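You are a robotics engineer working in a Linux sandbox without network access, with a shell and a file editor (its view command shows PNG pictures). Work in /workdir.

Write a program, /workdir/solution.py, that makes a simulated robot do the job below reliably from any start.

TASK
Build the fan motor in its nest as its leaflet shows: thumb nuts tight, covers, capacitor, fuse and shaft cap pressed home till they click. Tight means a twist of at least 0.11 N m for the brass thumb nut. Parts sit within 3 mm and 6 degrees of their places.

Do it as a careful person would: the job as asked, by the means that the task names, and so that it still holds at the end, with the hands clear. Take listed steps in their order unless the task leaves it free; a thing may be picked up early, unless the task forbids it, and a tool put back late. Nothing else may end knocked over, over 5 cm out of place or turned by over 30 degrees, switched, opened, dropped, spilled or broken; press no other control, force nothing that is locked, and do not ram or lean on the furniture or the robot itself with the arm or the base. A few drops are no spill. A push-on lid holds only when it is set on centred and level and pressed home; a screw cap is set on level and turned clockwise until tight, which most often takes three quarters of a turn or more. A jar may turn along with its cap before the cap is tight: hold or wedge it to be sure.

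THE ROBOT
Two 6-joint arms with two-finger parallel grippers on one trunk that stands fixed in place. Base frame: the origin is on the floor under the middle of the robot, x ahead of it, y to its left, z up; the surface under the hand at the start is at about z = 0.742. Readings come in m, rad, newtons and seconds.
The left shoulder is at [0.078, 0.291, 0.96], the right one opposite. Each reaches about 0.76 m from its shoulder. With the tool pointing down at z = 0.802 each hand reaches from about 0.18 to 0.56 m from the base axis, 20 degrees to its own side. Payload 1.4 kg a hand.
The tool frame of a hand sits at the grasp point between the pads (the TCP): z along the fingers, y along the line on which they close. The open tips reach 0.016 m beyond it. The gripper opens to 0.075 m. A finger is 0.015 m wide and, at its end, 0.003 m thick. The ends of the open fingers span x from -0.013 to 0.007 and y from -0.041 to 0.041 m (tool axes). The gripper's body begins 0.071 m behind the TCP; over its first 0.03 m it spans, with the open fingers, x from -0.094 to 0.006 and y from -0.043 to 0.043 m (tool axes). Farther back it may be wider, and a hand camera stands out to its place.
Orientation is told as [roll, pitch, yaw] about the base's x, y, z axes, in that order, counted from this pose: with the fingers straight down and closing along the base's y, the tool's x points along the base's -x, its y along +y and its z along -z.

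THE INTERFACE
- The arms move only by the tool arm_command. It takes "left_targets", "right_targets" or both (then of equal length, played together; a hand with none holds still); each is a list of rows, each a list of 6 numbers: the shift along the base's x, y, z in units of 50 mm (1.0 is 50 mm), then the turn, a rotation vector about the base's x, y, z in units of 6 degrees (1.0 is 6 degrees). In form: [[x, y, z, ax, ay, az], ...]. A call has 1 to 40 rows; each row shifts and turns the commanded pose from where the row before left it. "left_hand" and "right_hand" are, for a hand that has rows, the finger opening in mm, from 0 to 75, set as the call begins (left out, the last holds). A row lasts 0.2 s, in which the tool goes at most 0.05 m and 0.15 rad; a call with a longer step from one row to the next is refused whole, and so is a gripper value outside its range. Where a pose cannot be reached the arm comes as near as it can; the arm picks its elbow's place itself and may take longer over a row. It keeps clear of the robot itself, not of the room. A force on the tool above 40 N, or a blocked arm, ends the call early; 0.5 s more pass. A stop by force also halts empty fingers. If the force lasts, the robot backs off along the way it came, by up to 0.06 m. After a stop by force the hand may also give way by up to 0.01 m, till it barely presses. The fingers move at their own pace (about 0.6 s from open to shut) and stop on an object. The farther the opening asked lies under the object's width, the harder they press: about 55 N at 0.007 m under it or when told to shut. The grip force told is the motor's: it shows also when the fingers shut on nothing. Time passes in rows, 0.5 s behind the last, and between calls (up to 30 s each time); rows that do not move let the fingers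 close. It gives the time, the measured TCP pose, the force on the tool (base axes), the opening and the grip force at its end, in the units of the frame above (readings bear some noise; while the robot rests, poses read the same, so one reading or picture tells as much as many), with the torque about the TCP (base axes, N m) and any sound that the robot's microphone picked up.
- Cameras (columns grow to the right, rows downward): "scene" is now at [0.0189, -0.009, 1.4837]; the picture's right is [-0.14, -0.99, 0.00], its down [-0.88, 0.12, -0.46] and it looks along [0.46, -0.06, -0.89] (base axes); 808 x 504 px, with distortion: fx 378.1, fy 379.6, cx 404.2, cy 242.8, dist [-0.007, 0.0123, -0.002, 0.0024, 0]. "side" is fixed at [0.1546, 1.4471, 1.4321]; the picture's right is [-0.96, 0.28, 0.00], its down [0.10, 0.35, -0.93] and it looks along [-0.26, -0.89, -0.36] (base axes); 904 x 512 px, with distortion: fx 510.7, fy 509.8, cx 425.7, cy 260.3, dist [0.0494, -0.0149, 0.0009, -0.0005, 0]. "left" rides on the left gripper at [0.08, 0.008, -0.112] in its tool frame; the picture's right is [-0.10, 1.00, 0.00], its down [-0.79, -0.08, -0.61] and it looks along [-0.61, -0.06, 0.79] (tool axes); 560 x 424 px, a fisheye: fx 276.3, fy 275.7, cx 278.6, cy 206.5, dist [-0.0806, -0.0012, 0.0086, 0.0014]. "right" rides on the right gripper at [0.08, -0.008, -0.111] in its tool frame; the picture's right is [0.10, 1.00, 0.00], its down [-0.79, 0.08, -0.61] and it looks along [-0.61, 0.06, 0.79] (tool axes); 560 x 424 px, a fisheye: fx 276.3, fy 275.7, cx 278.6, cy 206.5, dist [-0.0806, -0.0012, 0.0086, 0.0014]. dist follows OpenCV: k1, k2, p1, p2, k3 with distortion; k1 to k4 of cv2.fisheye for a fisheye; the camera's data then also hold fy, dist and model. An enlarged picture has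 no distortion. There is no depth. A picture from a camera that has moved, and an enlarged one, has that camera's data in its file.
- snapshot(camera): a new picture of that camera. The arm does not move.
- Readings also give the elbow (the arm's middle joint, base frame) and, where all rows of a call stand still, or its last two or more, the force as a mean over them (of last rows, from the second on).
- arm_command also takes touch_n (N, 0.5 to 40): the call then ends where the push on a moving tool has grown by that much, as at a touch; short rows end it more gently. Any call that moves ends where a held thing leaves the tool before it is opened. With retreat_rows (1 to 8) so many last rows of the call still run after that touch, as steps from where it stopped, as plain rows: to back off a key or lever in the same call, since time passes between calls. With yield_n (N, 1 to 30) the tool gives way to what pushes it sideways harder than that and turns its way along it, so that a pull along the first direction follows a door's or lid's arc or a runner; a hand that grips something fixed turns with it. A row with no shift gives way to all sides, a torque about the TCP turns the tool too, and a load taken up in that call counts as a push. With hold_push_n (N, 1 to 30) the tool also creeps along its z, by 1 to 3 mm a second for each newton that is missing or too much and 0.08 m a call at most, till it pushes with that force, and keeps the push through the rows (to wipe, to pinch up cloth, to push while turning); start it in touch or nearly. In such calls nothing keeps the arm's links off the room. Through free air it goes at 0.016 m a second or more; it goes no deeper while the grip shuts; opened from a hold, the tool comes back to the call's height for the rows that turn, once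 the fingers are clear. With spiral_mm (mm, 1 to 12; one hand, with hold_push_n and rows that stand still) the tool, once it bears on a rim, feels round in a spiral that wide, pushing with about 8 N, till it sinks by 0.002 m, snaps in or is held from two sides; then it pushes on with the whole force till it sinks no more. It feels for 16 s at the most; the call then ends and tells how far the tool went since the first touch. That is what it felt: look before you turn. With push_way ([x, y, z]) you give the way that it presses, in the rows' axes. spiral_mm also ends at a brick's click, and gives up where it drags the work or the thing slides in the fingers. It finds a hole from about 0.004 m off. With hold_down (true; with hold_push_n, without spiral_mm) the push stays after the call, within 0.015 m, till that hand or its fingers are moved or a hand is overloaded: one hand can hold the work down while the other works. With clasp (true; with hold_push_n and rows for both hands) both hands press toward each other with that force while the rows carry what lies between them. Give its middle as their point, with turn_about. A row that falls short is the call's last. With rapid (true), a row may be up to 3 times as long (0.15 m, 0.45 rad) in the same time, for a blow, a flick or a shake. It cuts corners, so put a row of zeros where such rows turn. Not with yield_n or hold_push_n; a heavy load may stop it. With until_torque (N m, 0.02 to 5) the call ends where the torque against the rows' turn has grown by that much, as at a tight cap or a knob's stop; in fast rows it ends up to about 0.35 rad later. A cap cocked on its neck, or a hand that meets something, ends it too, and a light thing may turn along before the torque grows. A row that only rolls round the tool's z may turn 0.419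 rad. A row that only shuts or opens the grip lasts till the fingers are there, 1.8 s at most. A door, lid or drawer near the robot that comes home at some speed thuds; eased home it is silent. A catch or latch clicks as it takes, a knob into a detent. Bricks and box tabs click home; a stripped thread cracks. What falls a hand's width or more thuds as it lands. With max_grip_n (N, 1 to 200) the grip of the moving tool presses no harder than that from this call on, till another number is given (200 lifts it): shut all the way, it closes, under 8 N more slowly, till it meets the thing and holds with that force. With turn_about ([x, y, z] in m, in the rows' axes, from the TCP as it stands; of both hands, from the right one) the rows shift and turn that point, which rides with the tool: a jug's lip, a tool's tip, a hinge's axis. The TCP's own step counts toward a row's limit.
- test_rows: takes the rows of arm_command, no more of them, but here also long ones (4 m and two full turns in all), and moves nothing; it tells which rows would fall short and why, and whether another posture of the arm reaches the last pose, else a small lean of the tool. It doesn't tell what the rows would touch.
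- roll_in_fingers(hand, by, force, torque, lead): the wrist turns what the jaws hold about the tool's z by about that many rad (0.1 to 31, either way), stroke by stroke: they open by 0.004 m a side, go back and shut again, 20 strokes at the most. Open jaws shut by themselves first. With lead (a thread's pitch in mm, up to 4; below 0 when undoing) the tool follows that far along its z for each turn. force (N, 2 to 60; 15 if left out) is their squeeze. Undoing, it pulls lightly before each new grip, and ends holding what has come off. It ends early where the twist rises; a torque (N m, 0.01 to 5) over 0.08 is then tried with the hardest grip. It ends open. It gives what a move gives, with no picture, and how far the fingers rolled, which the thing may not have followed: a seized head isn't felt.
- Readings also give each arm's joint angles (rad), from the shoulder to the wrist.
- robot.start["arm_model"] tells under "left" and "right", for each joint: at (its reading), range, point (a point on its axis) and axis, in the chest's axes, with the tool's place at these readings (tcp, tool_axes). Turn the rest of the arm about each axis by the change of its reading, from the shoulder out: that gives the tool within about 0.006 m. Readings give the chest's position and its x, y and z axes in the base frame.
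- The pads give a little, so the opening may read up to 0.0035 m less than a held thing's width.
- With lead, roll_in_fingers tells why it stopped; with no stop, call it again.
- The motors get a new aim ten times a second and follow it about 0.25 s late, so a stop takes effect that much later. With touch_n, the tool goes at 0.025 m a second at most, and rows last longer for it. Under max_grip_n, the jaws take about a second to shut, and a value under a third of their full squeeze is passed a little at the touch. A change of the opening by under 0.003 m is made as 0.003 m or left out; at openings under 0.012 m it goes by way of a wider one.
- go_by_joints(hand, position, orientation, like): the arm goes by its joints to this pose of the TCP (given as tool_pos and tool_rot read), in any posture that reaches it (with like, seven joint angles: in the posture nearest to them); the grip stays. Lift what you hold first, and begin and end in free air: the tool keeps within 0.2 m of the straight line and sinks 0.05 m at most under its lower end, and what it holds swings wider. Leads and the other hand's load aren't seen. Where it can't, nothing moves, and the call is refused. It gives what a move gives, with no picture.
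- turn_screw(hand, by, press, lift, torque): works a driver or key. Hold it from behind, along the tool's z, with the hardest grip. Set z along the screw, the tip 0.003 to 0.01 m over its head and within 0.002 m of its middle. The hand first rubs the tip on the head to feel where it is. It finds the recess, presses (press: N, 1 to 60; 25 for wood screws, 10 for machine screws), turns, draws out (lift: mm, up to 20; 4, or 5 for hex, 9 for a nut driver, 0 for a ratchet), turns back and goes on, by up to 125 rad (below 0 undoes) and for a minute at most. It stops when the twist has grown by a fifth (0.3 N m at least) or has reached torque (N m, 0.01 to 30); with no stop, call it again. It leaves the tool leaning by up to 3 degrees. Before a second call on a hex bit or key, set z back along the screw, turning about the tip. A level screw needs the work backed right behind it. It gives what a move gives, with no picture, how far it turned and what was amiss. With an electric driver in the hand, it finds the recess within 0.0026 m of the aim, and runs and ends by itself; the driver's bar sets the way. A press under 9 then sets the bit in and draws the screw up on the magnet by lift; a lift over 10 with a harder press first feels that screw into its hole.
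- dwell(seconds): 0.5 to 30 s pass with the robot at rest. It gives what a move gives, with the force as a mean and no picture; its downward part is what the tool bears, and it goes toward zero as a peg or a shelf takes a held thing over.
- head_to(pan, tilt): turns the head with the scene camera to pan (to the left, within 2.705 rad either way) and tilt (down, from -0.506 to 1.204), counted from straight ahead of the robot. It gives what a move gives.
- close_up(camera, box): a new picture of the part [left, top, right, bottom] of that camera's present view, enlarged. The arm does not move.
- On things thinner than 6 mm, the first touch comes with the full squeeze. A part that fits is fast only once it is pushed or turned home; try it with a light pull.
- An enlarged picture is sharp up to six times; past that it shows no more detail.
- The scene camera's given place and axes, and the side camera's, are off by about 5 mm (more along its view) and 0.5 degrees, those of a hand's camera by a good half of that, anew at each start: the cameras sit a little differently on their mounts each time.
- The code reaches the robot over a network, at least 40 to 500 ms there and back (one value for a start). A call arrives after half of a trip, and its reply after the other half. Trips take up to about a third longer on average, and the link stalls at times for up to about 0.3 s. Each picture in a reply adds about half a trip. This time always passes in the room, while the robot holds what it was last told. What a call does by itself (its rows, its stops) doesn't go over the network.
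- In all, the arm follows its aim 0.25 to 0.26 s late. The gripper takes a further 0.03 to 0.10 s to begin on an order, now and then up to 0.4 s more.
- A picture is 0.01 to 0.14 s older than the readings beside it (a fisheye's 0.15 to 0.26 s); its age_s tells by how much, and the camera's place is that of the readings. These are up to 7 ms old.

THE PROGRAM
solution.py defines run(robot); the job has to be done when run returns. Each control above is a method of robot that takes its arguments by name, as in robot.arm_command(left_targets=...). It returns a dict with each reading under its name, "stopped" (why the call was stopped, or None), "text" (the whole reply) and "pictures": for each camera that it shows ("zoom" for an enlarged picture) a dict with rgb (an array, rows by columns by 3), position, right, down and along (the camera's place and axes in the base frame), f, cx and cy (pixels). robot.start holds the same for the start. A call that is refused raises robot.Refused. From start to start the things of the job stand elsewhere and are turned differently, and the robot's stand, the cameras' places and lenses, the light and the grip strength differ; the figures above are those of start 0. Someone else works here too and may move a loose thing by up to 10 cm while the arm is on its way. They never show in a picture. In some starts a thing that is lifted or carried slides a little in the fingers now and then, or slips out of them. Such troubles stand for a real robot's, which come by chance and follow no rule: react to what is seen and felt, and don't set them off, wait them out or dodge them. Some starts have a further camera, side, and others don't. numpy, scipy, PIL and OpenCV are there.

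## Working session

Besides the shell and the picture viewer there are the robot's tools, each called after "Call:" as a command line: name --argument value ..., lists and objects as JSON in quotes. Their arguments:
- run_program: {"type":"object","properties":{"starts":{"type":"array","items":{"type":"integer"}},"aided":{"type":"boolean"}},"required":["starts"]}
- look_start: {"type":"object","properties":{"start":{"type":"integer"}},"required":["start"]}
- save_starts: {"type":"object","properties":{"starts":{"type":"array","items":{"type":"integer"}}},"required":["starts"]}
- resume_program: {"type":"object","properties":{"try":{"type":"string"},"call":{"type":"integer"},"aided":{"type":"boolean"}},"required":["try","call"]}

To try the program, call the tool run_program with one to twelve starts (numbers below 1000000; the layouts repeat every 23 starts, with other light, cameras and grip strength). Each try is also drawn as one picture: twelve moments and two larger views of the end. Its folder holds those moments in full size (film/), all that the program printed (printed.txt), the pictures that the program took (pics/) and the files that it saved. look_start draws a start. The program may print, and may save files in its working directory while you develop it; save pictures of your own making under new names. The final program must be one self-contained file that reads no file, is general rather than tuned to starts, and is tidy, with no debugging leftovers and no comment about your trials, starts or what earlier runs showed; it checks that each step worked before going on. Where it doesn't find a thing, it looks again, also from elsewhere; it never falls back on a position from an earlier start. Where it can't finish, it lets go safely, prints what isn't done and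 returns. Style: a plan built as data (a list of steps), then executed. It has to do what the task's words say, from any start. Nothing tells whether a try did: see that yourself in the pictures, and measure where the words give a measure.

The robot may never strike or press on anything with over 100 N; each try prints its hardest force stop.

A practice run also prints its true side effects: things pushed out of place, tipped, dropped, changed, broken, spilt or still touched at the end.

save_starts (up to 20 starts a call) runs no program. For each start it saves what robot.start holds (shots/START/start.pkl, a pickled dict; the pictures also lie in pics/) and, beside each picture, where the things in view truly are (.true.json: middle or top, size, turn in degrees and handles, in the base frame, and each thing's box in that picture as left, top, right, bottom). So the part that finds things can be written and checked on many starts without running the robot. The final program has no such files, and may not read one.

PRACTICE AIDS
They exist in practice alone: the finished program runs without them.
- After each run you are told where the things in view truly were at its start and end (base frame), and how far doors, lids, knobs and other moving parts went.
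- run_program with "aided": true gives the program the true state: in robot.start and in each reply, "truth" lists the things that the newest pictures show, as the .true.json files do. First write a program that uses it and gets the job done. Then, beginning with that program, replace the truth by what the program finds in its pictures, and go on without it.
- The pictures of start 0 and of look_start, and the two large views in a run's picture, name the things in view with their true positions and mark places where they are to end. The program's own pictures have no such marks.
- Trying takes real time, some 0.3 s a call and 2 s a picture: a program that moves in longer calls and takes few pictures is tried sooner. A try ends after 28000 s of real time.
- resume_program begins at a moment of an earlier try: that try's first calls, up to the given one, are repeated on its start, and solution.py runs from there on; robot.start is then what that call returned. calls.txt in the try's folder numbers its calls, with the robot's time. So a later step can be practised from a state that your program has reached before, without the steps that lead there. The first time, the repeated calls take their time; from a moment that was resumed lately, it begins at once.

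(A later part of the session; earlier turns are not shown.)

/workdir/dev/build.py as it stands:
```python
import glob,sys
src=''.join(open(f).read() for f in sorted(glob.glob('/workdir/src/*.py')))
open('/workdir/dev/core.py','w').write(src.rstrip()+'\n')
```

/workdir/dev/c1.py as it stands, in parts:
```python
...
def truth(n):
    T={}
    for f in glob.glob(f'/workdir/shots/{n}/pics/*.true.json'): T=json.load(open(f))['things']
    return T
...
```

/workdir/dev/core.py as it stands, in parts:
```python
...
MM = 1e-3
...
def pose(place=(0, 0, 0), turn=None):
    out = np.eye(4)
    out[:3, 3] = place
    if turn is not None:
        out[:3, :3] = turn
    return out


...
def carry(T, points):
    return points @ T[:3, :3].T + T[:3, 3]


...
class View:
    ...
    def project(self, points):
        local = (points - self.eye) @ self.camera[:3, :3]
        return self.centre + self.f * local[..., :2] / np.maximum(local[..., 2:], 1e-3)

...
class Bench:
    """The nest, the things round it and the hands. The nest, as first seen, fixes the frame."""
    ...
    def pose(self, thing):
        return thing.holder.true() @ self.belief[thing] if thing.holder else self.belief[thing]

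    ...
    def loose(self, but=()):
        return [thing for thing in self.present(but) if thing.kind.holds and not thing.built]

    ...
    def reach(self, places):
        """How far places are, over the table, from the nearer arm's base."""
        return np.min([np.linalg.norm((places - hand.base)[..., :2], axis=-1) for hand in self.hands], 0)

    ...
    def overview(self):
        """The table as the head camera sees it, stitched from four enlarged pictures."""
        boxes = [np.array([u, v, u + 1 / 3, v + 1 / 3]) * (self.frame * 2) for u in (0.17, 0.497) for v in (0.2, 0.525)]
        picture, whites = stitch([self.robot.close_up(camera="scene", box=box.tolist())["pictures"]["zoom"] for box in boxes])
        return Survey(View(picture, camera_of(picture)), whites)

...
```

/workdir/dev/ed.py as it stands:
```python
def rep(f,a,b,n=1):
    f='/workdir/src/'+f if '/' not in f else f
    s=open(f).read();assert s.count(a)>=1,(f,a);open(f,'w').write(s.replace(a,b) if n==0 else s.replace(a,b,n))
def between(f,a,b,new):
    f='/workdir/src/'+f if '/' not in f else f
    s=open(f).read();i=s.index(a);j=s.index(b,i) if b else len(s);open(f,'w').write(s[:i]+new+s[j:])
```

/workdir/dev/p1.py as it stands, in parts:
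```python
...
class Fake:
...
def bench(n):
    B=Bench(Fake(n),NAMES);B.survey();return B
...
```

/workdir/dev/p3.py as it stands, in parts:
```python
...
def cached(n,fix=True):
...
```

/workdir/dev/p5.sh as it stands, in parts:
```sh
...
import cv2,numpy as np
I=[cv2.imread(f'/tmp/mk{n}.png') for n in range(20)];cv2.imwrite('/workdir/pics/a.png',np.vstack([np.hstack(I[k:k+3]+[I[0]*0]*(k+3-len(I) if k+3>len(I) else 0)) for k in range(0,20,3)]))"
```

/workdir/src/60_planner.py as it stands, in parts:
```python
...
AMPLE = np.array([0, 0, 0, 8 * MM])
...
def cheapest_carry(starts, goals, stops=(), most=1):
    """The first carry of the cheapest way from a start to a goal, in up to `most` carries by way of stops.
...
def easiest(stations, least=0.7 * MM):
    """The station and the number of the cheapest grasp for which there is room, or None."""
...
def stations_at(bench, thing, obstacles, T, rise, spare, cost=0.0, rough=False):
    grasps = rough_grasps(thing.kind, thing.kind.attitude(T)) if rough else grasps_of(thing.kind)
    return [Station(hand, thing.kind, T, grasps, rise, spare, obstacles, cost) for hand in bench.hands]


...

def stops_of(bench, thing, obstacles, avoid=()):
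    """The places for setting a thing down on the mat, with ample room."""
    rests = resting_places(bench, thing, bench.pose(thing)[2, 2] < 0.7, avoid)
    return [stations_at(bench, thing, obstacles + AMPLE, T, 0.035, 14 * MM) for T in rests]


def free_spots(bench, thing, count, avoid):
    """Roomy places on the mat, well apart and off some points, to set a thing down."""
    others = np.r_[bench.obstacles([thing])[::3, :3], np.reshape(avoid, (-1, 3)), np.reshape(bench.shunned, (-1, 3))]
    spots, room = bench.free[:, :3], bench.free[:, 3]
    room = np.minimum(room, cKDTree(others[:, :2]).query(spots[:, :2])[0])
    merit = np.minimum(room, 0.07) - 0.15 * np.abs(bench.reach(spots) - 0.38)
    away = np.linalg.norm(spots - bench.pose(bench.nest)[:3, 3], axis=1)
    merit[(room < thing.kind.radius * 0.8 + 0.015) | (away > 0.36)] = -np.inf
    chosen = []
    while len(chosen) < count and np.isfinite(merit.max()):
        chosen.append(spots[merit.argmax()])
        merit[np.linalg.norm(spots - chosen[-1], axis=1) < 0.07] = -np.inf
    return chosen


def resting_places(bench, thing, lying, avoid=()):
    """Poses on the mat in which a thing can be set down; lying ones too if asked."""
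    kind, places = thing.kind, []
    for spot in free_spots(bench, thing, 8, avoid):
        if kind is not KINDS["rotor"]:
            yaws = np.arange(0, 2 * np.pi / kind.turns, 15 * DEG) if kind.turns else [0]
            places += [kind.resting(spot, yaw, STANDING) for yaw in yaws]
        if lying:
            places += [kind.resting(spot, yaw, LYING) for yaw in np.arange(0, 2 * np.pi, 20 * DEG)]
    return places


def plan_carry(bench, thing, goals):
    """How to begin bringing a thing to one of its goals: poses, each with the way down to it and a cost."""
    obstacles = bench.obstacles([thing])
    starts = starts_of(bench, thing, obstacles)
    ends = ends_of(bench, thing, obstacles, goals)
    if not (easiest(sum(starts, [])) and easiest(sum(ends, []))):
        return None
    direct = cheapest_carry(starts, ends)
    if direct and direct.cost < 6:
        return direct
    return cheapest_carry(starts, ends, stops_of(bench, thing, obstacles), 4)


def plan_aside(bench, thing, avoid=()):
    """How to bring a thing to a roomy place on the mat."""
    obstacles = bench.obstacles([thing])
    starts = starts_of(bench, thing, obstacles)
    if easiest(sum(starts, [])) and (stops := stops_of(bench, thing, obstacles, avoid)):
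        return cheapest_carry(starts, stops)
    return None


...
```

```bash
cd /workdir && cat > /tmp/e1.py <<'E'
import sys;sys.path.insert(0,'dev')
from ed import *
rep('60_planner.py','''def stops_of(bench, thing, obstacles, avoid=()):
    """The places for setting a thing down on the mat, with ample room."""
    rests = resting_places(bench, thing, bench.pose(thing)[2, 2] < 0.7, avoid)
    return [stations_at(bench, thing, obstacles + AMPLE, T, 0.035, 14 * MM) for T in rests]
''','''def stops_of(bench, thing, obstacles, avoid=()):
    """Yields sets of places for setting a thing down on the mat: a few with ample room first, then more and tighter ones."""
    for count, keep in ((8, AMPLE), (24, AMPLE), (24, AMPLE / 3)):
        if rests := resting_places(bench, thing, bench.pose(thing)[2, 2] < 0.7, avoid, count):
            yield [stations_at(bench, thing, obstacles + keep, T, 0.035, 14 * MM) for T in rests]


def first(plans):
    return next(filter(None, plans), None)
''')
rep('60_planner.py','''        merit[np.linalg.norm(spots - chosen[-1], axis=1) < 0.07] = -np.inf''','''        merit[np.linalg.norm(spots - chosen[-1], axis=1) < (0.07 if count <= 8 else 0.04)] = -np.inf''')
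rep('60_planner.py','''def resting_places(bench, thing, lying, avoid=()):''','''def resting_places(bench, thing, lying, avoid=(), count=8):''')
rep('60_planner.py','''    for spot in free_spots(bench, thing, 8, avoid):''','''    for spot in free_spots(bench, thing, count, avoid):''')
rep('60_planner.py','''    return cheapest_carry(starts, ends, stops_of(bench, thing, obstacles), 4)''','''    return first(cheapest_carry(starts, ends, stops, 4) for stops in stops_of(bench, thing, obstacles)) or direct''')
rep('60_planner.py','''    if easiest(sum(starts, [])) and (stops := stops_of(bench, thing, obstacles, avoid)):
        return cheapest_carry(starts, stops)
    return None''','''    return easiest(sum(starts, [])) and first(cheapest_carry(starts, stops) for stops in stops_of(bench, thing, obstacles, avoid))''')
E
python /tmp/e1.py && python dev/build.py && cd dev && (python p3.py 0 16 > /tmp/o1 2>&1 & python p3.py 19 > /tmp/o2 2>&1; wait; cat /tmp/o1 /tmp/o2); python p4.py 19:15 16:31 2:31 14:15 14:31 17:24 12:24
```

```text
0 fuse:r10>10,r50>-40,r8>8,l28>28 77s
16 STUCK:shaft cap l30/64 shaft:NONE@[ 0.77 -0.16] 13s
19 [fuse l50~-0 c1.9 >0.30] fuse:r22>22,l-38>52,l28>28 STUCK:rotor rotor:NONE@[0.78 0.02] l49/24 15sTraceback (most recent call last):
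  File "/workdir/dev/p4.py", line 23, in <module>
    print(a,st.part,np.round(T[:2,3],2),'yaw %.0f'%np.degrees(heading(T[:3,2])),'spots',len(free_spots(B,t,8)))
                                                                                            ~~~~~~~~~~^^^^^^^
TypeError: free_spots() missing 1 required positional argument: 'avoid'
```

```bash
cd /workdir/dev && sed -i 's/free_spots(B,t,8))/free_spots(B,t,8,()))/' p4.py && python p4.py 19:15 16:31 2:31 14:15 14:31 17:24 12:24 7:15 11:15 4:15 6:15; ls /workdir/runs | tail -5; ls /workdir/shots | head -30
```

```text
19:15 rotor [0.78 0.02] yaw 102 spots 7
   l R 0.771 rad -21 0 []
   r R 0.785 rad 24 0 []
16:31 shaft cap [ 0.77 -0.16] yaw 87 spots 8
   l R 0.844 rad -33 0 []
   r R 0.720 rad 11 0 []
2:31 shaft cap [ 0.79 -0.17] yaw 159 spots 8
   l R 0.862 rad -33 0 []
   r R 0.738 rad 11 0 []
14:15 rotor [ 0.75 -0.08] yaw 87 spots 3
   l R 0.784 rad -29 78 [('nest*+stator*', 19), ('nest*+capacitor*+black cover*+stator*+spacer*+shaft cap', 12), ('nest*+black cover*+stator*+spacer*+shaft cap', 7), ('nest*+stator*+blue cover', 6)]
   r R 0.721 rad 18 11 [('nest*+stand', 3), ('nest*+stator*+stand', 3), ('stand', 2), ('table+nest*+stand', 1)]
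14:31 shaft cap [0.72 0.02] yaw -162 spots 8
   l R 0.718 rad -23 0 []
   r R 0.731 rad 26 0 []
17:24 nut [ 0.6  -0.33] yaw -169 spots 8
   l R 0.828 rad -49 0 []
   r R 0.542 rad -3 142 [('ok', 142)]
12:24 nut [ 0.79 -0.16] yaw 0 spots 8
   l R 0.858 rad -32 0 []
   r R 0.741 rad 11 0 []
7:15 rotor [0.71 0.08] yaw 119 spots 5
   l R 0.682 rad -19 173 [('nest*+stator*', 51), ('leaf', 39), ('ok', 39), ('nest*+capacitor*+stator*+nut+shaft cap', 13)]
   r R 0.752 rad 31 0 []
11:15 rotor [ 0.55 -0.18] yaw -107 spots 4
   l R 0.681 rad -45 43 [('shield+nut', 10), ('clut', 7), ('nut+clut', 4), ('stand+clut', 3)]
   r R 0.501 rad 14 650 [('clut', 476), ('ok', 67), ('self', 51), ('shield+nut', 14)]
4:15 rotor [ 0.37 -0.57] yaw -119 spots 5
   l R 0.923 rad -71 0 []
   r R 0.408 rad -41 535 [('ok', 328), ('self', 170), ('shelf', 28), ('clut', 7)]
6:15 rotor [0.7  0.03] yaw 136 spots 3
   l R 0.693 rad -23 177 [('shaft cap', 63), ('ok', 31), ('nest*+stator*+shaft cap+stand', 17), ('stand', 14)]
   r R 0.715 rad 27 180 [('stand', 31), ('shaft cap+stand', 26), ('nest*+stator*+shaft cap', 25), ('nest*+stator*+shaft cap+stand', 19)]
032_start24
032_start32
032_start46
032_start57
tmp
0
1
10
11
12
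13
14
15
16
17
18
19
2
3
4
5
6
7
8
9
```

```bash
cd /workdir && cat src/55_bench.py
```

```text
# ---------------------------------------------------------------- the bench: where things are

@dataclass(eq=False)
class Thing:
    name: str
    kind: Kind
    holder: object = None
    lost: bool = True
    built: bool = False
    clicked: bool = False
    hidden: bool = False        # whether only a hand's camera has found it
    strain: object = None       # how the fingers squash it
    fitting: object = None      # how it was set in


class Bench:
    """The nest, the things round it and the hands. The nest, as first seen, fixes the frame."""

    ON_TABLE = spread((3, 3, 0.3), (0.4, 0.4, 3))
    IN_HAND = spread((1.5, 0.4, 1.5), (1, 3, 1))
    SWINGS = np.radians([0, 6, -6, 12, -12, 20, -20, 30, -30, 42, -42, 55, -55, 70, -70, 90, -90])

    def __init__(self, robot, names):
        self.robot, self.belief = robot, Belief()
        self.belief.set("stand", np.zeros(6), spread((7, 7, 1), (0.1, 0.1, 0.8)))
        self.hands = [Hand(robot, side, self.belief) for side in ("left", "right")]
        self.nest = Thing("nest", NEST, built=True)
        self.things = [self.nest, *(Thing(name, KINDS[name]) for name in [*names, "stand"])]
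        self.built = [self.nest]
        self.frame = robot.start["pictures"]["scene"]["rgb"].shape[1::-1]
        self.leaflet = self.clutter = self.free = self.unseen = self.view = None
        self.doubts, self.shunned = [], []

    def pose(self, thing):
        return thing.holder.true() @ self.belief[thing] if thing.holder else self.belief[thing]

    def put(self, thing, T, cov, holder=None):
        self.belief.set(thing, T, cov)
        thing.holder, thing.lost, thing.strain = holder, False, np.eye(4)

    def present(self, but=()):
        return [thing for thing in self.things if not thing.lost and thing not in but]

    def loose(self, but=()):
        return [thing for thing in self.present(but) if thing.kind.holds and not thing.built]

    def nearest_loose(self, name):
        return min((thing for thing in self.loose() if thing.name == name), default=None,
                   key=lambda thing: np.linalg.norm((self.pose(thing) - self.pose(self.nest))[:3, 3]))

    def reach(self, places):
        """How far places are, over the table, from the nearer arm's base."""
        return np.min([np.linalg.norm((places - hand.base)[..., :2], axis=-1) for hand in self.hands], 0)

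    def last_built(self, name):
        return [thing for thing in self.built if thing.name == name][-1]

    def perched(self, thing):
        """Whether a thing is known to sit on the work, where the head camera does not look for it."""
        return not thing.lost and carry(self.pose(thing), thing.kind.corners)[:, 2].min() > TABLE_Z + 8 * MM

    def bodies(self, things):
        return [(thing.kind.solids, self.pose(thing) @ thing.strain) for thing in things]

    # ------------------------------------------------------------ looking from the head

    def overview(self):
        """The table as the head camera sees it, stitched from four enlarged pictures."""
        boxes = [np.array([u, v, u + 1 / 3, v + 1 / 3]) * (self.frame * 2) for u in (0.17, 0.497) for v in (0.2, 0.525)]
        picture, whites = stitch([self.robot.close_up(camera="scene", box=box.tolist())["pictures"]["zoom"] for box in boxes])
        return Survey(View(picture, camera_of(picture)), whites)

    def survey(self):
        """Finds the nest if it is not known yet, and every loose thing anew."""
        survey = self.overview()
        if self.nest.lost:
            found = survey.find([NEST], [], survey.seen)
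            if not found:
                raise Trouble("the nest is not in sight")
            T = found[0].pose
            self.put(self.nest, NEST.resting(T[:3, 3], heading(T[:3, 0]), STANDING), spread(0.01, 0.001))
            self.leaflet = survey.leaflet(found[0].pose)
        for thing in self.things:
            thing.lost |= not (thing.built or thing.holder or thing.hidden or self.perched(thing))
        self.search(survey, doubts=self.doubts)
        self.chart(survey)

    def fixed(self):
        return [([LEAFLET], self.leaflet), ([SHELF], np.eye(4))]

    def search(self, survey, in_front=(), doubts=()):
        """Looks for the lost things on the table round the nest; gives those that were found."""
        area, found = np.linalg.norm(survey.cells - self.pose(self.nest)[:3, 3], axis=-1) < 0.45, []
        for thorough in (False, True):
            lost = [thing for thing in self.things if thing.lost]
            known = [*self.bodies(self.present()), *self.fixed(), *in_front]
            for one in survey.find([thing.kind for thing in lost], known, area, doubts, thorough):
                found.append(next(thing for thing in lost if thing.lost and thing.kind is one.kind))
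                self.put(found[-1], one.pose, self.ON_TABLE)
        return found

    def chart(self, survey):
        """Notes the free mat, and as clutter whatever else stands on it."""
        view = survey.view
        mat = survey.blur(survey.mat, 2 * MM) > 0.35
        hull = cv2.convexHull(cv2.findNonZero(cv2.erode(np.uint8(mat), np.ones((15, 15)))))
        table = cv2.fillConvexPoly(np.zeros(mat.shape, np.uint8), hull, 1) > 0
        known = cv2.dilate(survey.flatten(view.silhouette(self.bodies(self.present()))), np.ones((11, 11))) > 0
        hidden = cv2.dilate(survey.flatten(view.silhouette(self.fixed())), np.ones((11, 11))) > 0
        bare = np.maximum(survey.mat, survey.likeness(survey.flat, WOOD))
        clutter = (survey.blur(bare, 2 * MM) < 0.25) & table & survey.seen & ~known & ~hidden
        clutter &= np.linalg.norm(survey.cells - self.pose(self.nest)[:3, 3], axis=-1) < 0.55
        cells = survey.cells[::3, ::3][clutter[::3, ::3]]
        heights = np.clip(survey.blur(clutter, 12 * MM)[::3, ::3][clutter[::3, ::3]] * 0.1, 0.015, 0.055)
        self.clutter = np.vstack([cells + np.outer(heights * share, UP) for share in (0.5, 1)])
        room = cv2.distanceTransform(np.uint8(table & ~clutter & ~hidden & survey.seen), cv2.DIST_L2, 5) * survey.CELL
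        self.unseen = survey.cells[::5, ::5][((known | hidden) & table | clutter)[::5, ::5]]
        even = cv2.erode(np.uint8(mat | known), np.ones((15, 15))) > 0
        self.free = np.c_[survey.cells[::5, ::5][even[::5, ::5]], room[::5, ::5][even[::5, ::5]]]

    # ------------------------------------------------------------ looking from a hand

    def group(self, thing):
        """The thing; the nest comes with the square parts that are built onto it."""
        return [one for one in self.present() if one.built and one.kind.turns] if thing is self.nest else [thing]

    def in_the_way(self, hand, view, thing):
        """The bodies that could hide a part of the thing."""
        def cone(one):
            ray = carry(self.pose(one), one.kind.middle) - view.eye
            return ray, np.arcsin(min(1, one.kind.radius / np.linalg.norm(ray)))

        ray, width = cone(thing)
        near = [one for one in self.present(self.group(thing)) if angle_between(cone(one)[0], ray) < cone(one)[1] + width]
        return self.bodies(near) + [(gripper(hand.width)[:3], hand.true())]

    def match(self, hand, view, thing):
        """Fits a thing to a hand's picture; also gives how its pose there hangs on the belief, and its spread."""
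        view.camera, T = hand.camera(), self.pose(thing)
        about = carry(T, thing.kind.middle)
        rates = self.belief.rates([*hand.errors, thing], lambda: twist_of(
            view.camera @ inverse(hand.camera()) @ self.pose(thing) @ inverse(T), about))
        prior = rates @ self.belief.cov @ rates.T + spread(0.1, 0.1)
        reach = 3 * np.sqrt(np.linalg.eigvalsh(prior[:3, :3])[-1])
        search = reach if reach * view.f / np.linalg.norm(about - view.eye) > 14 else 0
        return view.fit(self.bodies(self.group(thing)), self.in_the_way(hand, view, thing), about, prior, search), rates, prior

    def study(self, hand, view, thing, need=0.5):
        """Lets the belief learn from a hand's picture of a thing; gives the share of its edges that are there, if enough are."""
        fit, rates, prior = self.match(hand, view, thing)
        if fit.support < need:
            return 0.0
        ray = np.r_[fit.about - view.eye, 0, 0, 0] * 0.08 * MM / thing.kind.bulk.half.max()
        blur = np.eye(6) + fit.gain @ (spread(0.08, 0.1) + np.outer(ray, ray))
        gain = np.linalg.solve(blur, fit.gain)
        mean = twist_of(fit.motion, fit.about)
        mean = prior @ np.linalg.solve(np.eye(6) + gain @ prior, np.linalg.solve(blur, (np.linalg.inv(prior) + fit.gain) @ mean))
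        self.belief.absorb(rates, prior, mean, gain)
        return fit.support

    def look(self, hand, thing, doubt=None, margin=10 * MM):
        """Takes a picture of a thing and studies it; if it does not fit as expected, once more with `doubt` added to its pose."""
        view = self.view = hand.picture(carry(self.pose(thing), thing.kind.corners), margin)
        seen = self.study(hand, view, thing)
        if not seen and doubt is not None:
            self.belief.loosen(thing, doubt)
            seen = self.study(hand, view, thing)
        return seen

    def recognise(self, hand, thing):
        """Looks at a thing on the table; tells whether it rests as was believed, and puts the belief right if not."""
        kind, seen = thing.kind, self.look(hand, thing, self.ON_TABLE * 4, 22 * MM)
        view, believed = self.view, self.pose(thing)
        T, middle = believed, carry(believed, kind.bulk.middle)
        if seen < 0.75:
            taken = np.array([carry(self.pose(other), other.kind.bulk.middle) for other in self.present([thing])])
            fits = view.resting_fits(kind, view.project(middle), self.in_the_way(hand, view, thing), kind.attitudes, 22 * MM)
            support, rival = max((fit for fit in fits if np.linalg.norm(carry(fit[1], kind.bulk.middle) - taken, axis=1).min() > 12 * MM),
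                                 key=lambda fit: fit[0], default=(0, T))
            if support > max(seen + 0.08, 0.6) and (not seen or kind.attitude(rival) != kind.attitude(T)):
                T = rival
            elif not seen:
                self.doubts.append((kind, middle))
                thing.hidden = False
                raise Trouble(f"the {thing.name} is not where it was")
        if kind.marks:
            T = view.right_way_round(kind, T, 0.6 * (T is believed))
        if T is not believed:
            self.put(thing, T, self.ON_TABLE)
        return T is believed

    def check_hold(self, hand, thing, points=()):
        """Sees how a thing sits in the fingers, also if it has swung about between them; some points are to be in the picture too."""
        kind, tool, seen = thing.kind, hand.true(), 0.0
        if hand.width > min(kind.jaws) * MM / 2:
            view = self.view = hand.picture(np.vstack([carry(self.pose(thing), kind.corners), *points]), 10 * MM)
            seen = self.study(hand, view, thing, 0.38)
            if seen < 0.78:
                axes, others, rivals = np.kron(np.eye(2), tool[:3, :3]), self.in_the_way(hand, view, thing), []
                for swing in self.SWINGS[:None if seen < 0.5 else 11]:
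                    T = tool @ motion(np.r_[0, 0, 0, 0, swing, 0], PAD) @ self.belief[thing]
                    fit = view.fit([(kind.solids, T @ thing.strain)], others, carry(T, kind.middle),
                                   axes @ spread((4, 0.7, 4), (1, 5, 1)) @ axes.T, 12 * MM)
                    rivals.append((fit.support, inverse(tool) @ fit.motion @ T))
                support, rival = max(rivals, key=lambda one: one[0])
                if support > max(seen + 0.1, 0.6):
                    self.belief.set(thing, rival, self.IN_HAND * 4)
                    seen = self.study(hand, view, thing, 0.38)
        if not seen:
            raise Trouble(f"the {thing.name} is not in the fingers")

    def orient(self, hand):
        """Finds where the hand truly is, by the nest."""
        if not self.look(hand, self.nest):
            self.belief.loosen(hand.wander, np.diag((2 * hand.WANDER) ** 2))
            if not self.look(hand, self.nest):
                raise Trouble("the hand's camera does not find the nest")

    def aim_camera(self, hand):
        """Finds how the camera sits on the hand, by the open fingers."""
        T = hand.true()
        view = hand.picture(carry(T, np.vstack([wire.corners for wire in OPEN_FINGERS])), 10 * MM)
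        rates = self.belief.rates([hand.mount], lambda: twist_of(view.camera @ inverse(hand.camera()), T[:3, 3]))
        prior = rates @ self.belief.cov @ rates.T + spread(0.1, 0.05)
        fit = view.fit([(OPEN_FINGERS, T)], [], T[:3, 3], prior, 10 * MM)
        if fit.support > 0.7:
            self.belief.absorb(rates, prior, twist_of(fit.motion, T[:3, 3]), fit.gain)
        return fit.support > 0.7

    # ------------------------------------------------------------ room

    def cloud(self, thing):
        """Points on a thing, each with the distance that a hand must keep from it."""
        points = carry(self.pose(thing), thing.kind.skin)
        return np.c_[points, np.full(len(points), 0 if thing.built or not thing.kind.holds else 2 * MM)]

    def obstacles(self, but=()):
        """Such points on everything that a hand must keep off."""
        room = (carry(self.leaflet, LEAFLET_FACE), 6 * MM), (SHELF_EDGE, 10 * MM), (self.clutter, 3 * MM)
        return np.vstack([*(self.cloud(thing) for thing in self.present(but) if not thing.holder),
                          *(np.c_[points, np.full(len(points), keep)] for points, keep in room)])


def clearance(solids, T, obstacles, enough=0.03):
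    """How far some solids at a pose are from the table and the obstacles, up to `enough`."""
    gap = enough
    for solid in solids:
        corners = carry(T, solid.corners)
        low, high = corners.min(0) - enough - 0.015, corners.max(0) + enough + 0.015
        near = obstacles[obstacles[:, 2] > low[2]]
        near = near[(near[:, 0] > low[0]) & (near[:, 0] < high[0]) & (near[:, 1] > low[1]) & (near[:, 1] < high[1])]
        gaps = solid.distance((near[:, :3] - T[:3, 3]) @ T[:3, :3]) - near[:, 3]
        gap = min(gap, corners[:, 2].min() - TABLE_Z, gaps.min(initial=enough))
    return gap
```

```bash
cd /workdir/dev && cat > p11.py <<'E'
from p4 import *
for n,nm in((19,'rotor'),(16,'shaft cap'),(2,'shaft cap'),(14,'rotor'),(14,'shaft cap'),(17,'nut'),(12,'nut')):
    B=cached(n);t=max((t for t in B.loose() if t.name==nm),key=lambda t:B.reach(B.pose(t)[:3,3]));T=B.pose(t)
    print(n,nm,np.round(carry(T,t.kind.middle),3),np.round(T[:3,2],2),'R%.3f'%B.reach(carry(T,t.kind.middle)),[(np.round(x['centre'],3).tolist(),np.round(x['size'],3).tolist()) for x in truth(n) if NM.get(x['name'],x['name'])==nm and np.linalg.norm(np.array(x['centre'])-carry(T,t.kind.middle))<.06],'nest',np.round(B.pose(B.nest)[:2,3],3))
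ims=[]
for n in(2,12,14,16,17,19):
    B=Bench(Fake(n),NAMES);V=B.overview().view;u=V.project(np.array([.67,-.08,.742]));M=np.array([[.62,0,210-.62*u[0]],[0,.62,130-.62*u[1]]]);im=cv2.warpAffine(V.rgb,M,(420,260),flags=cv2.INTER_AREA);cv2.putText(im,str(n),(2,14),0,.5,(255,255,255));ims.append(im)
cv2.imwrite('/workdir/pics/a.png',np.vstack([np.hstack(ims[:3]),np.hstack(ims[3:])])[...,::-1])
E
python p11.py
```

```text
19 rotor [0.778 0.018 0.809] [-0.  0.  1.] R0.771 [([0.778, 0.018, 0.809], [0.045, 0.045, 0.135])] nest [0.547 0.146]
16 shaft cap [ 0.767 -0.15   0.749] [ 0.05  1.   -0.  ] R0.723 [] nest [ 0.512 -0.031]
2 shaft cap [ 0.776 -0.162  0.749] [-0.93  0.36  0.  ] R0.729 [] nest [ 0.512 -0.031]
14 rotor [ 0.75  -0.013  0.767] [0.06 0.99 0.09] R0.747 [([0.749, -0.013, 0.764], [0.045, 0.045, 0.135])] nest [0.59  0.066]
14 shaft cap [0.709 0.012 0.749] [-0.95 -0.3   0.  ] R0.710 [] nest [0.59  0.066]
17 nut [ 0.753 -0.154  0.749] [0. 0. 1.] R0.709 [([0.753, -0.153, 0.749], [0.018, 0.018, 0.014])] nest [ 0.511 -0.031]
12 nut [ 0.787 -0.155  0.749] [0. 0. 1.] R0.741 [([0.787, -0.155, 0.749], [0.018, 0.018, 0.014])] nest [ 0.547 -0.066]
```

View /workdir/pics/a.png

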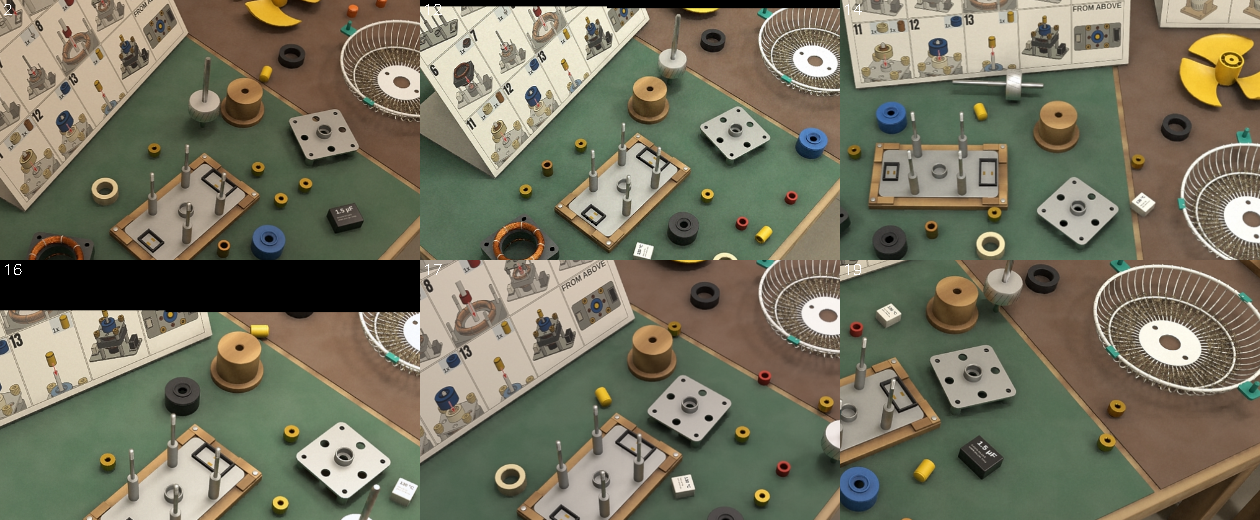

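```bash
cd /workdir && cat src/35_survey.py; sed -n '/def resting_fits/,$p' src/30_vision.py
```

```text
# ---------------------------------------------------------------- finding things

def stitch(pictures):
    """One picture from enlarged parts of the same view, exposed like the darkest; and what is white in each part."""
    f = pictures[0]["f"]
    centres = [np.array([p["cx"], p["cy"]]) * f / p["f"] for p in pictures]
    centre = np.max(centres, 0)
    size = np.max([centre - c + np.array(p["rgb"].shape[1::-1]) * f / p["f"] for p, c in zip(pictures, centres)], 0)
    layers = [cv2.warpAffine(p["rgb"], np.c_[np.eye(2) * f / p["f"], centre - c], (int(size[0]) - 1, int(size[1]) - 1))
              for p, c in zip(pictures, centres)]
    covered = [cv2.erode(np.uint8(layer.max(-1) > 0), np.ones((3, 3))) > 0 for layer in layers]
    links, ratios = [np.ones(len(layers))], [0.0]
    for i, j in itertools.combinations(range(len(layers)), 2):
        a, b = (layer[covered[i] & covered[j]].ravel() for layer in (layers[i], layers[j]))
        fair = (np.minimum(a, b) > 30) & (np.maximum(a, b) < 230)
        if fair.sum() > 1000:
            links.append(np.eye(len(layers))[i] - np.eye(len(layers))[j])
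            ratios.append(np.log(a[fair].mean() / b[fair].mean()))
    exposures = np.linalg.lstsq(np.array(links), ratios, rcond=None)[0]
    shares, rgb = np.exp(exposures.min() - exposures), np.zeros_like(layers[0])
    for k in np.argsort(shares):
        rgb[covered[k]] = layers[k][covered[k]] * shares[k]
    return dict(pictures[0], rgb=rgb, cx=centre[0], cy=centre[1]), 255 * shares


def white_balance(rgb):
    """The gains that give the green work mat its plain colour."""
    pixels = rgb[::3, ::3].reshape(-1, 3).astype(np.float32)
    green = pixels[(pixels[:, 1] > 1.1 * pixels[:, 0]) & (pixels[:, 1] > 1.1 * pixels[:, 2]) & (pixels[:, 1] > 40)]
    return np.float32(MAT) / np.median(green, 0) if len(green) > 200 else np.ones(3, np.float32)


def shades(rgb):
    """Two measures of hue and a weak one of brightness."""
    log = np.log(np.float32(rgb) + 8)
    return np.stack([log[..., 0] - log[..., 1], log[..., 2] - log[..., 1], log[..., 1] * 0.5], -1)


@dataclass(eq=False)
class Sighting:
    kind: Kind
    pose: np.ndarray
    score: float

    @property
    def middle(self):
        return carry(self.pose, self.kind.bulk.middle)

    def meets(self, other):
        """Whether the other's middle lies within this one's bulk, as seen from above."""
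        local = carry(inverse(self.pose), np.r_[other.middle[:2], self.middle[2]])
        return (self.kind.bulk.planes @ np.r_[local, 1]).max() < 5 * MM


def best_of(sightings, wanted):
    """Sightings for a list of kinds, the surest first; no two take up the same room."""
    found, wanted = [], list(wanted)
    for one in sorted(sightings, key=lambda one: -one.score):
        apart = not any(one.meets(other) or other.meets(one) for other in found)
        if one.score > 0.15 and one.kind in wanted and apart:
            found.append(one)
            wanted.remove(one.kind)
    return found


class Survey:
    """A view laid out flat on the table, and the search for things in it."""

    CELL = 2 * MM

    def __init__(self, view, whites=(255,)):
        gains = white_balance(view.rgb)
        self.view, self.whites = view, np.outer(np.unique(np.round(whites, -1)), gains)
        self.shade = shades(cv2.GaussianBlur(view.rgb, (0, 0), 0.8) * gains)
        x, y = np.meshgrid(np.arange(0.1, 0.95, self.CELL), np.arange(-0.8, 0.8, self.CELL), indexing="ij")
        self.cells = np.stack([x, y, np.full_like(x, TABLE_Z)], -1)
        self.pixels = view.project(self.cells)
        self.seen = view.holds(self.pixels, 2) & (view.depth(self.cells) > 0.02)
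        self.flat = self.flatten(self.shade)
        self.mat = self.likeness(self.flat, GREEN, BROWN) * self.seen

    def likeness(self, shade, *colours):
        """How well, from 0 to 1, each shade lies in the range of one of the colours, overexposed or not."""
        best, glaring = 0, [np.minimum(np.outer((0.8, 1.05), bright), white)
                            for _, bright in colours for white in self.whites if (bright > white).any()]
        for colour in (*colours, *glaring):
            dark, bright = shades(colour)
            along = np.clip((shade[..., 2:] - dark[2]) / max(bright[2] - dark[2], 1e-3), 0, 1)
            width = 0.06 + 0.1 * np.linalg.norm(dark[:2])
            best = np.maximum(best, np.exp(-0.5 * ((shade - dark - along * (bright - dark)) ** 2).sum(-1) / width ** 2))
        return best

    def flatten(self, image):
        return self.view.sample(image, self.pixels)

    def blur(self, image, width):
        size = (2 * round(width / self.CELL) + 1,) * 2
        return cv2.blur(cv2.blur(cv2.blur(np.float32(image), size), size), size).clip(0)

    def blobs(self, masks, radius, count, alone=True):
        """The pixels where some masks of the flat map gather most, at a size and with the mat round them."""
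        score = np.prod([self.blur(mask, radius * 0.9) for mask in masks], 0) ** (1 / len(masks))
        if alone:
            around = self.blur(np.minimum(self.mat * 2, 1), radius * 0.6 + 0.02)
            score = (score - 0.5 * self.blur(np.max(masks, 0), radius * 2) / len(masks) ** 2) * around ** 2
        size = 2 * int(radius / self.CELL) + 1
        rows, cols = np.nonzero((score == cv2.dilate(score, np.ones((size, size)))) & (score > 0.005))
        order = np.argsort(-score[rows, cols])[:count]
        return list(self.pixels[rows[order], cols[order]])

    def plausible(self, kind, T, others):
        """How much the picture has the kind's colours inside its outline, and the mat round it."""
        inside, covered = self.view.silhouette([(kind.solids, T)]), self.view.silhouette(others)
        u, v, w, h = cv2.boundingRect(inside)
        box = np.s_[max(v - 12, 0):v + h + 12, max(u - 12, 0):u + w + 12]
        shade, inside, free = self.shade[box], inside[box], covered[box] == 0
        rim = (cv2.dilate(inside, np.ones((15, 15))) > cv2.dilate(inside, np.ones((5, 5)))) & free
        inside = (inside > 0) & free
        if inside.sum() < 30 or rim.sum() < 30:
            return 0.0
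        own, mat = self.likeness(shade, *kind.colours), self.likeness(shade, GREEN, BROWN)
        return min(1, own[inside].mean() / 0.55) * min(1, mat[rim].mean() / 0.35) * (1 - 0.6 * own[rim].mean())

    def examine(self, kind, pixel, others, attitudes, leniency=0.0):
        """The best fit of the kind near a pixel, standing or lying and at any turn."""
        view, sightings = self.view, []
        for support, T in view.resting_fits(kind, pixel, others, attitudes, 0.007 + 0.6 * kind.bulk.half.min()):
            colour = leniency + (1 - leniency) * self.plausible(kind, T, others)
            usual = kind.lies if T[2, 2] < 0.7 else kind.stands
            sightings.append(Sighting(kind, T, support ** 2 * colour * (1 if usual else 0.6)))
        best = max(sightings, key=lambda one: one.score)
        if kind.marks and best.score > 0.1:
            T = view.right_way_round(kind, best.pose)
            best.pose = view.fit([(kind.solids, T)], others, best.middle, spread((3, 3, 0.3), (0.2, 0.2, 4))).motion @ T
        return best

    def leaflet(self, nest):
        """The pose of the leaflet behind the nest: its foot runs along x, and it leans toward y."""
        paper = self.blur(self.likeness(self.flat, PAPER) * self.seen, 3 * MM)
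        facing = spin(2, 0 if nest[0, 1] > 0 else np.pi)

        def step(T, along):
            cells = [(carry(T, np.c_[along, np.full((len(along), 2), (y, 0))]) - self.cells[0, 0]) / self.CELL
                     for y in (8 * MM, -8 * MM)]
            behind, before = (self.view.sample(paper, c[:, 1::-1]) for c in cells)
            return behind - before

        feet = (nest @ pose(turn=facing) @ pose((0, back, 0), spin(2, turn * DEG))
                for back in np.arange(0.07, 0.35, 0.004) for turn in range(-15, 16, 2))
        foot = max(feet, key=lambda T: step(T, np.linspace(-0.12, 0.2, 30)).sum())
        along = np.arange(-0.45, 0.45, 0.005)
        return foot @ pose((along[np.argmax(np.convolve(step(foot, along), np.ones(85), "same"))], 0, 0))

    def find(self, wanted, others, area, doubts=(), thorough=False):
        """Sightings for a list of kinds.

        Doubts are pairs of a kind and a place where it was sought in vain. A thorough search tries whatever
        is not mat, in any attitude, and goes less by colour.
        """
        area = area & self.seen & (self.flatten(self.view.silhouette(others)) == 0)
        sightings = []
        for kind in dict.fromkeys(wanted):
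            radius, count = kind.bulk.half.mean(), wanted.count(kind) + 4
            pixels = self.blobs([self.likeness(self.flat, colour) * area for colour in kind.colours], radius, count, kind is not NEST)
            if thorough:
                odd = self.blobs([np.maximum(1 - 2 * self.mat, 0) * area], radius, count + 3)
                sightings += [self.examine(kind, pixel, others, (STANDING, LYING), 0.35) for pixel in pixels + odd]
            else:
                attitudes = [STANDING] * kind.stands + [LYING] * kind.lies
                sightings += [self.examine(kind, pixel, others, attitudes) for pixel in pixels]
        for one, (kind, place) in itertools.product(sightings, doubts):
            one.score *= 0.4 if one.kind is kind and np.linalg.norm(one.middle - place) < 15 * MM else 1
        found = best_of(sightings, wanted)
        for one in sightings:
            larger = [(other.kind.solids, other.pose) for other in found if other.kind.radius > 2 * one.kind.radius]
            one.score *= 1 if self.view.visible(one.middle[None], larger)[0] else 0.3
        return best_of(sightings, wanted)
    def resting_fits(self, kind, pixel, others, attitudes, reach):
        """The support and the pose of some good fits of a kind on the table near a pixel, at any turn."""
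        fits = []
        for attitude in attitudes:
            place = self.onto_level(pixel, carry(kind.resting((0, 0), 0, attitude), kind.bulk.middle)[2])
            level = attitude in (LYING, ON_EDGE)
            prior = self.doubt + (spread((10, 10, 2), 9) if level and kind.height > 0.1 else spread((10, 10, 0.3), (0.2, 0.2, 8)))
            period = 2 * np.pi / (max(kind.turns, 1) if not level else 1 if len(kind.solids) > 1 else 2)
            step, tries = np.clip(0.005 / kind.radius, 5 * DEG, 15 * DEG), []
            for yaw in np.arange(0, period, step) if level or kind.turns else [0.0]:
                T = kind.resting(place, yaw, attitude)
                score, twist = self.shifts([(kind.solids, T)], others, place, prior, reach, 1)[0]
                tries.append((score, moved(T, twist[:3])))
            for _, T in sorted(tries, key=lambda one: -one[0])[:3]:
                fit = self.fit([(kind.solids, T)], others, carry(T, kind.bulk.middle), prior)
                fits.append((fit.support, fit.motion @ T))
        return fits


@dataclass
class Fit:
    motion: np.ndarray
    about: np.ndarray
    gain: np.ndarray
    support: float
    count: int
```

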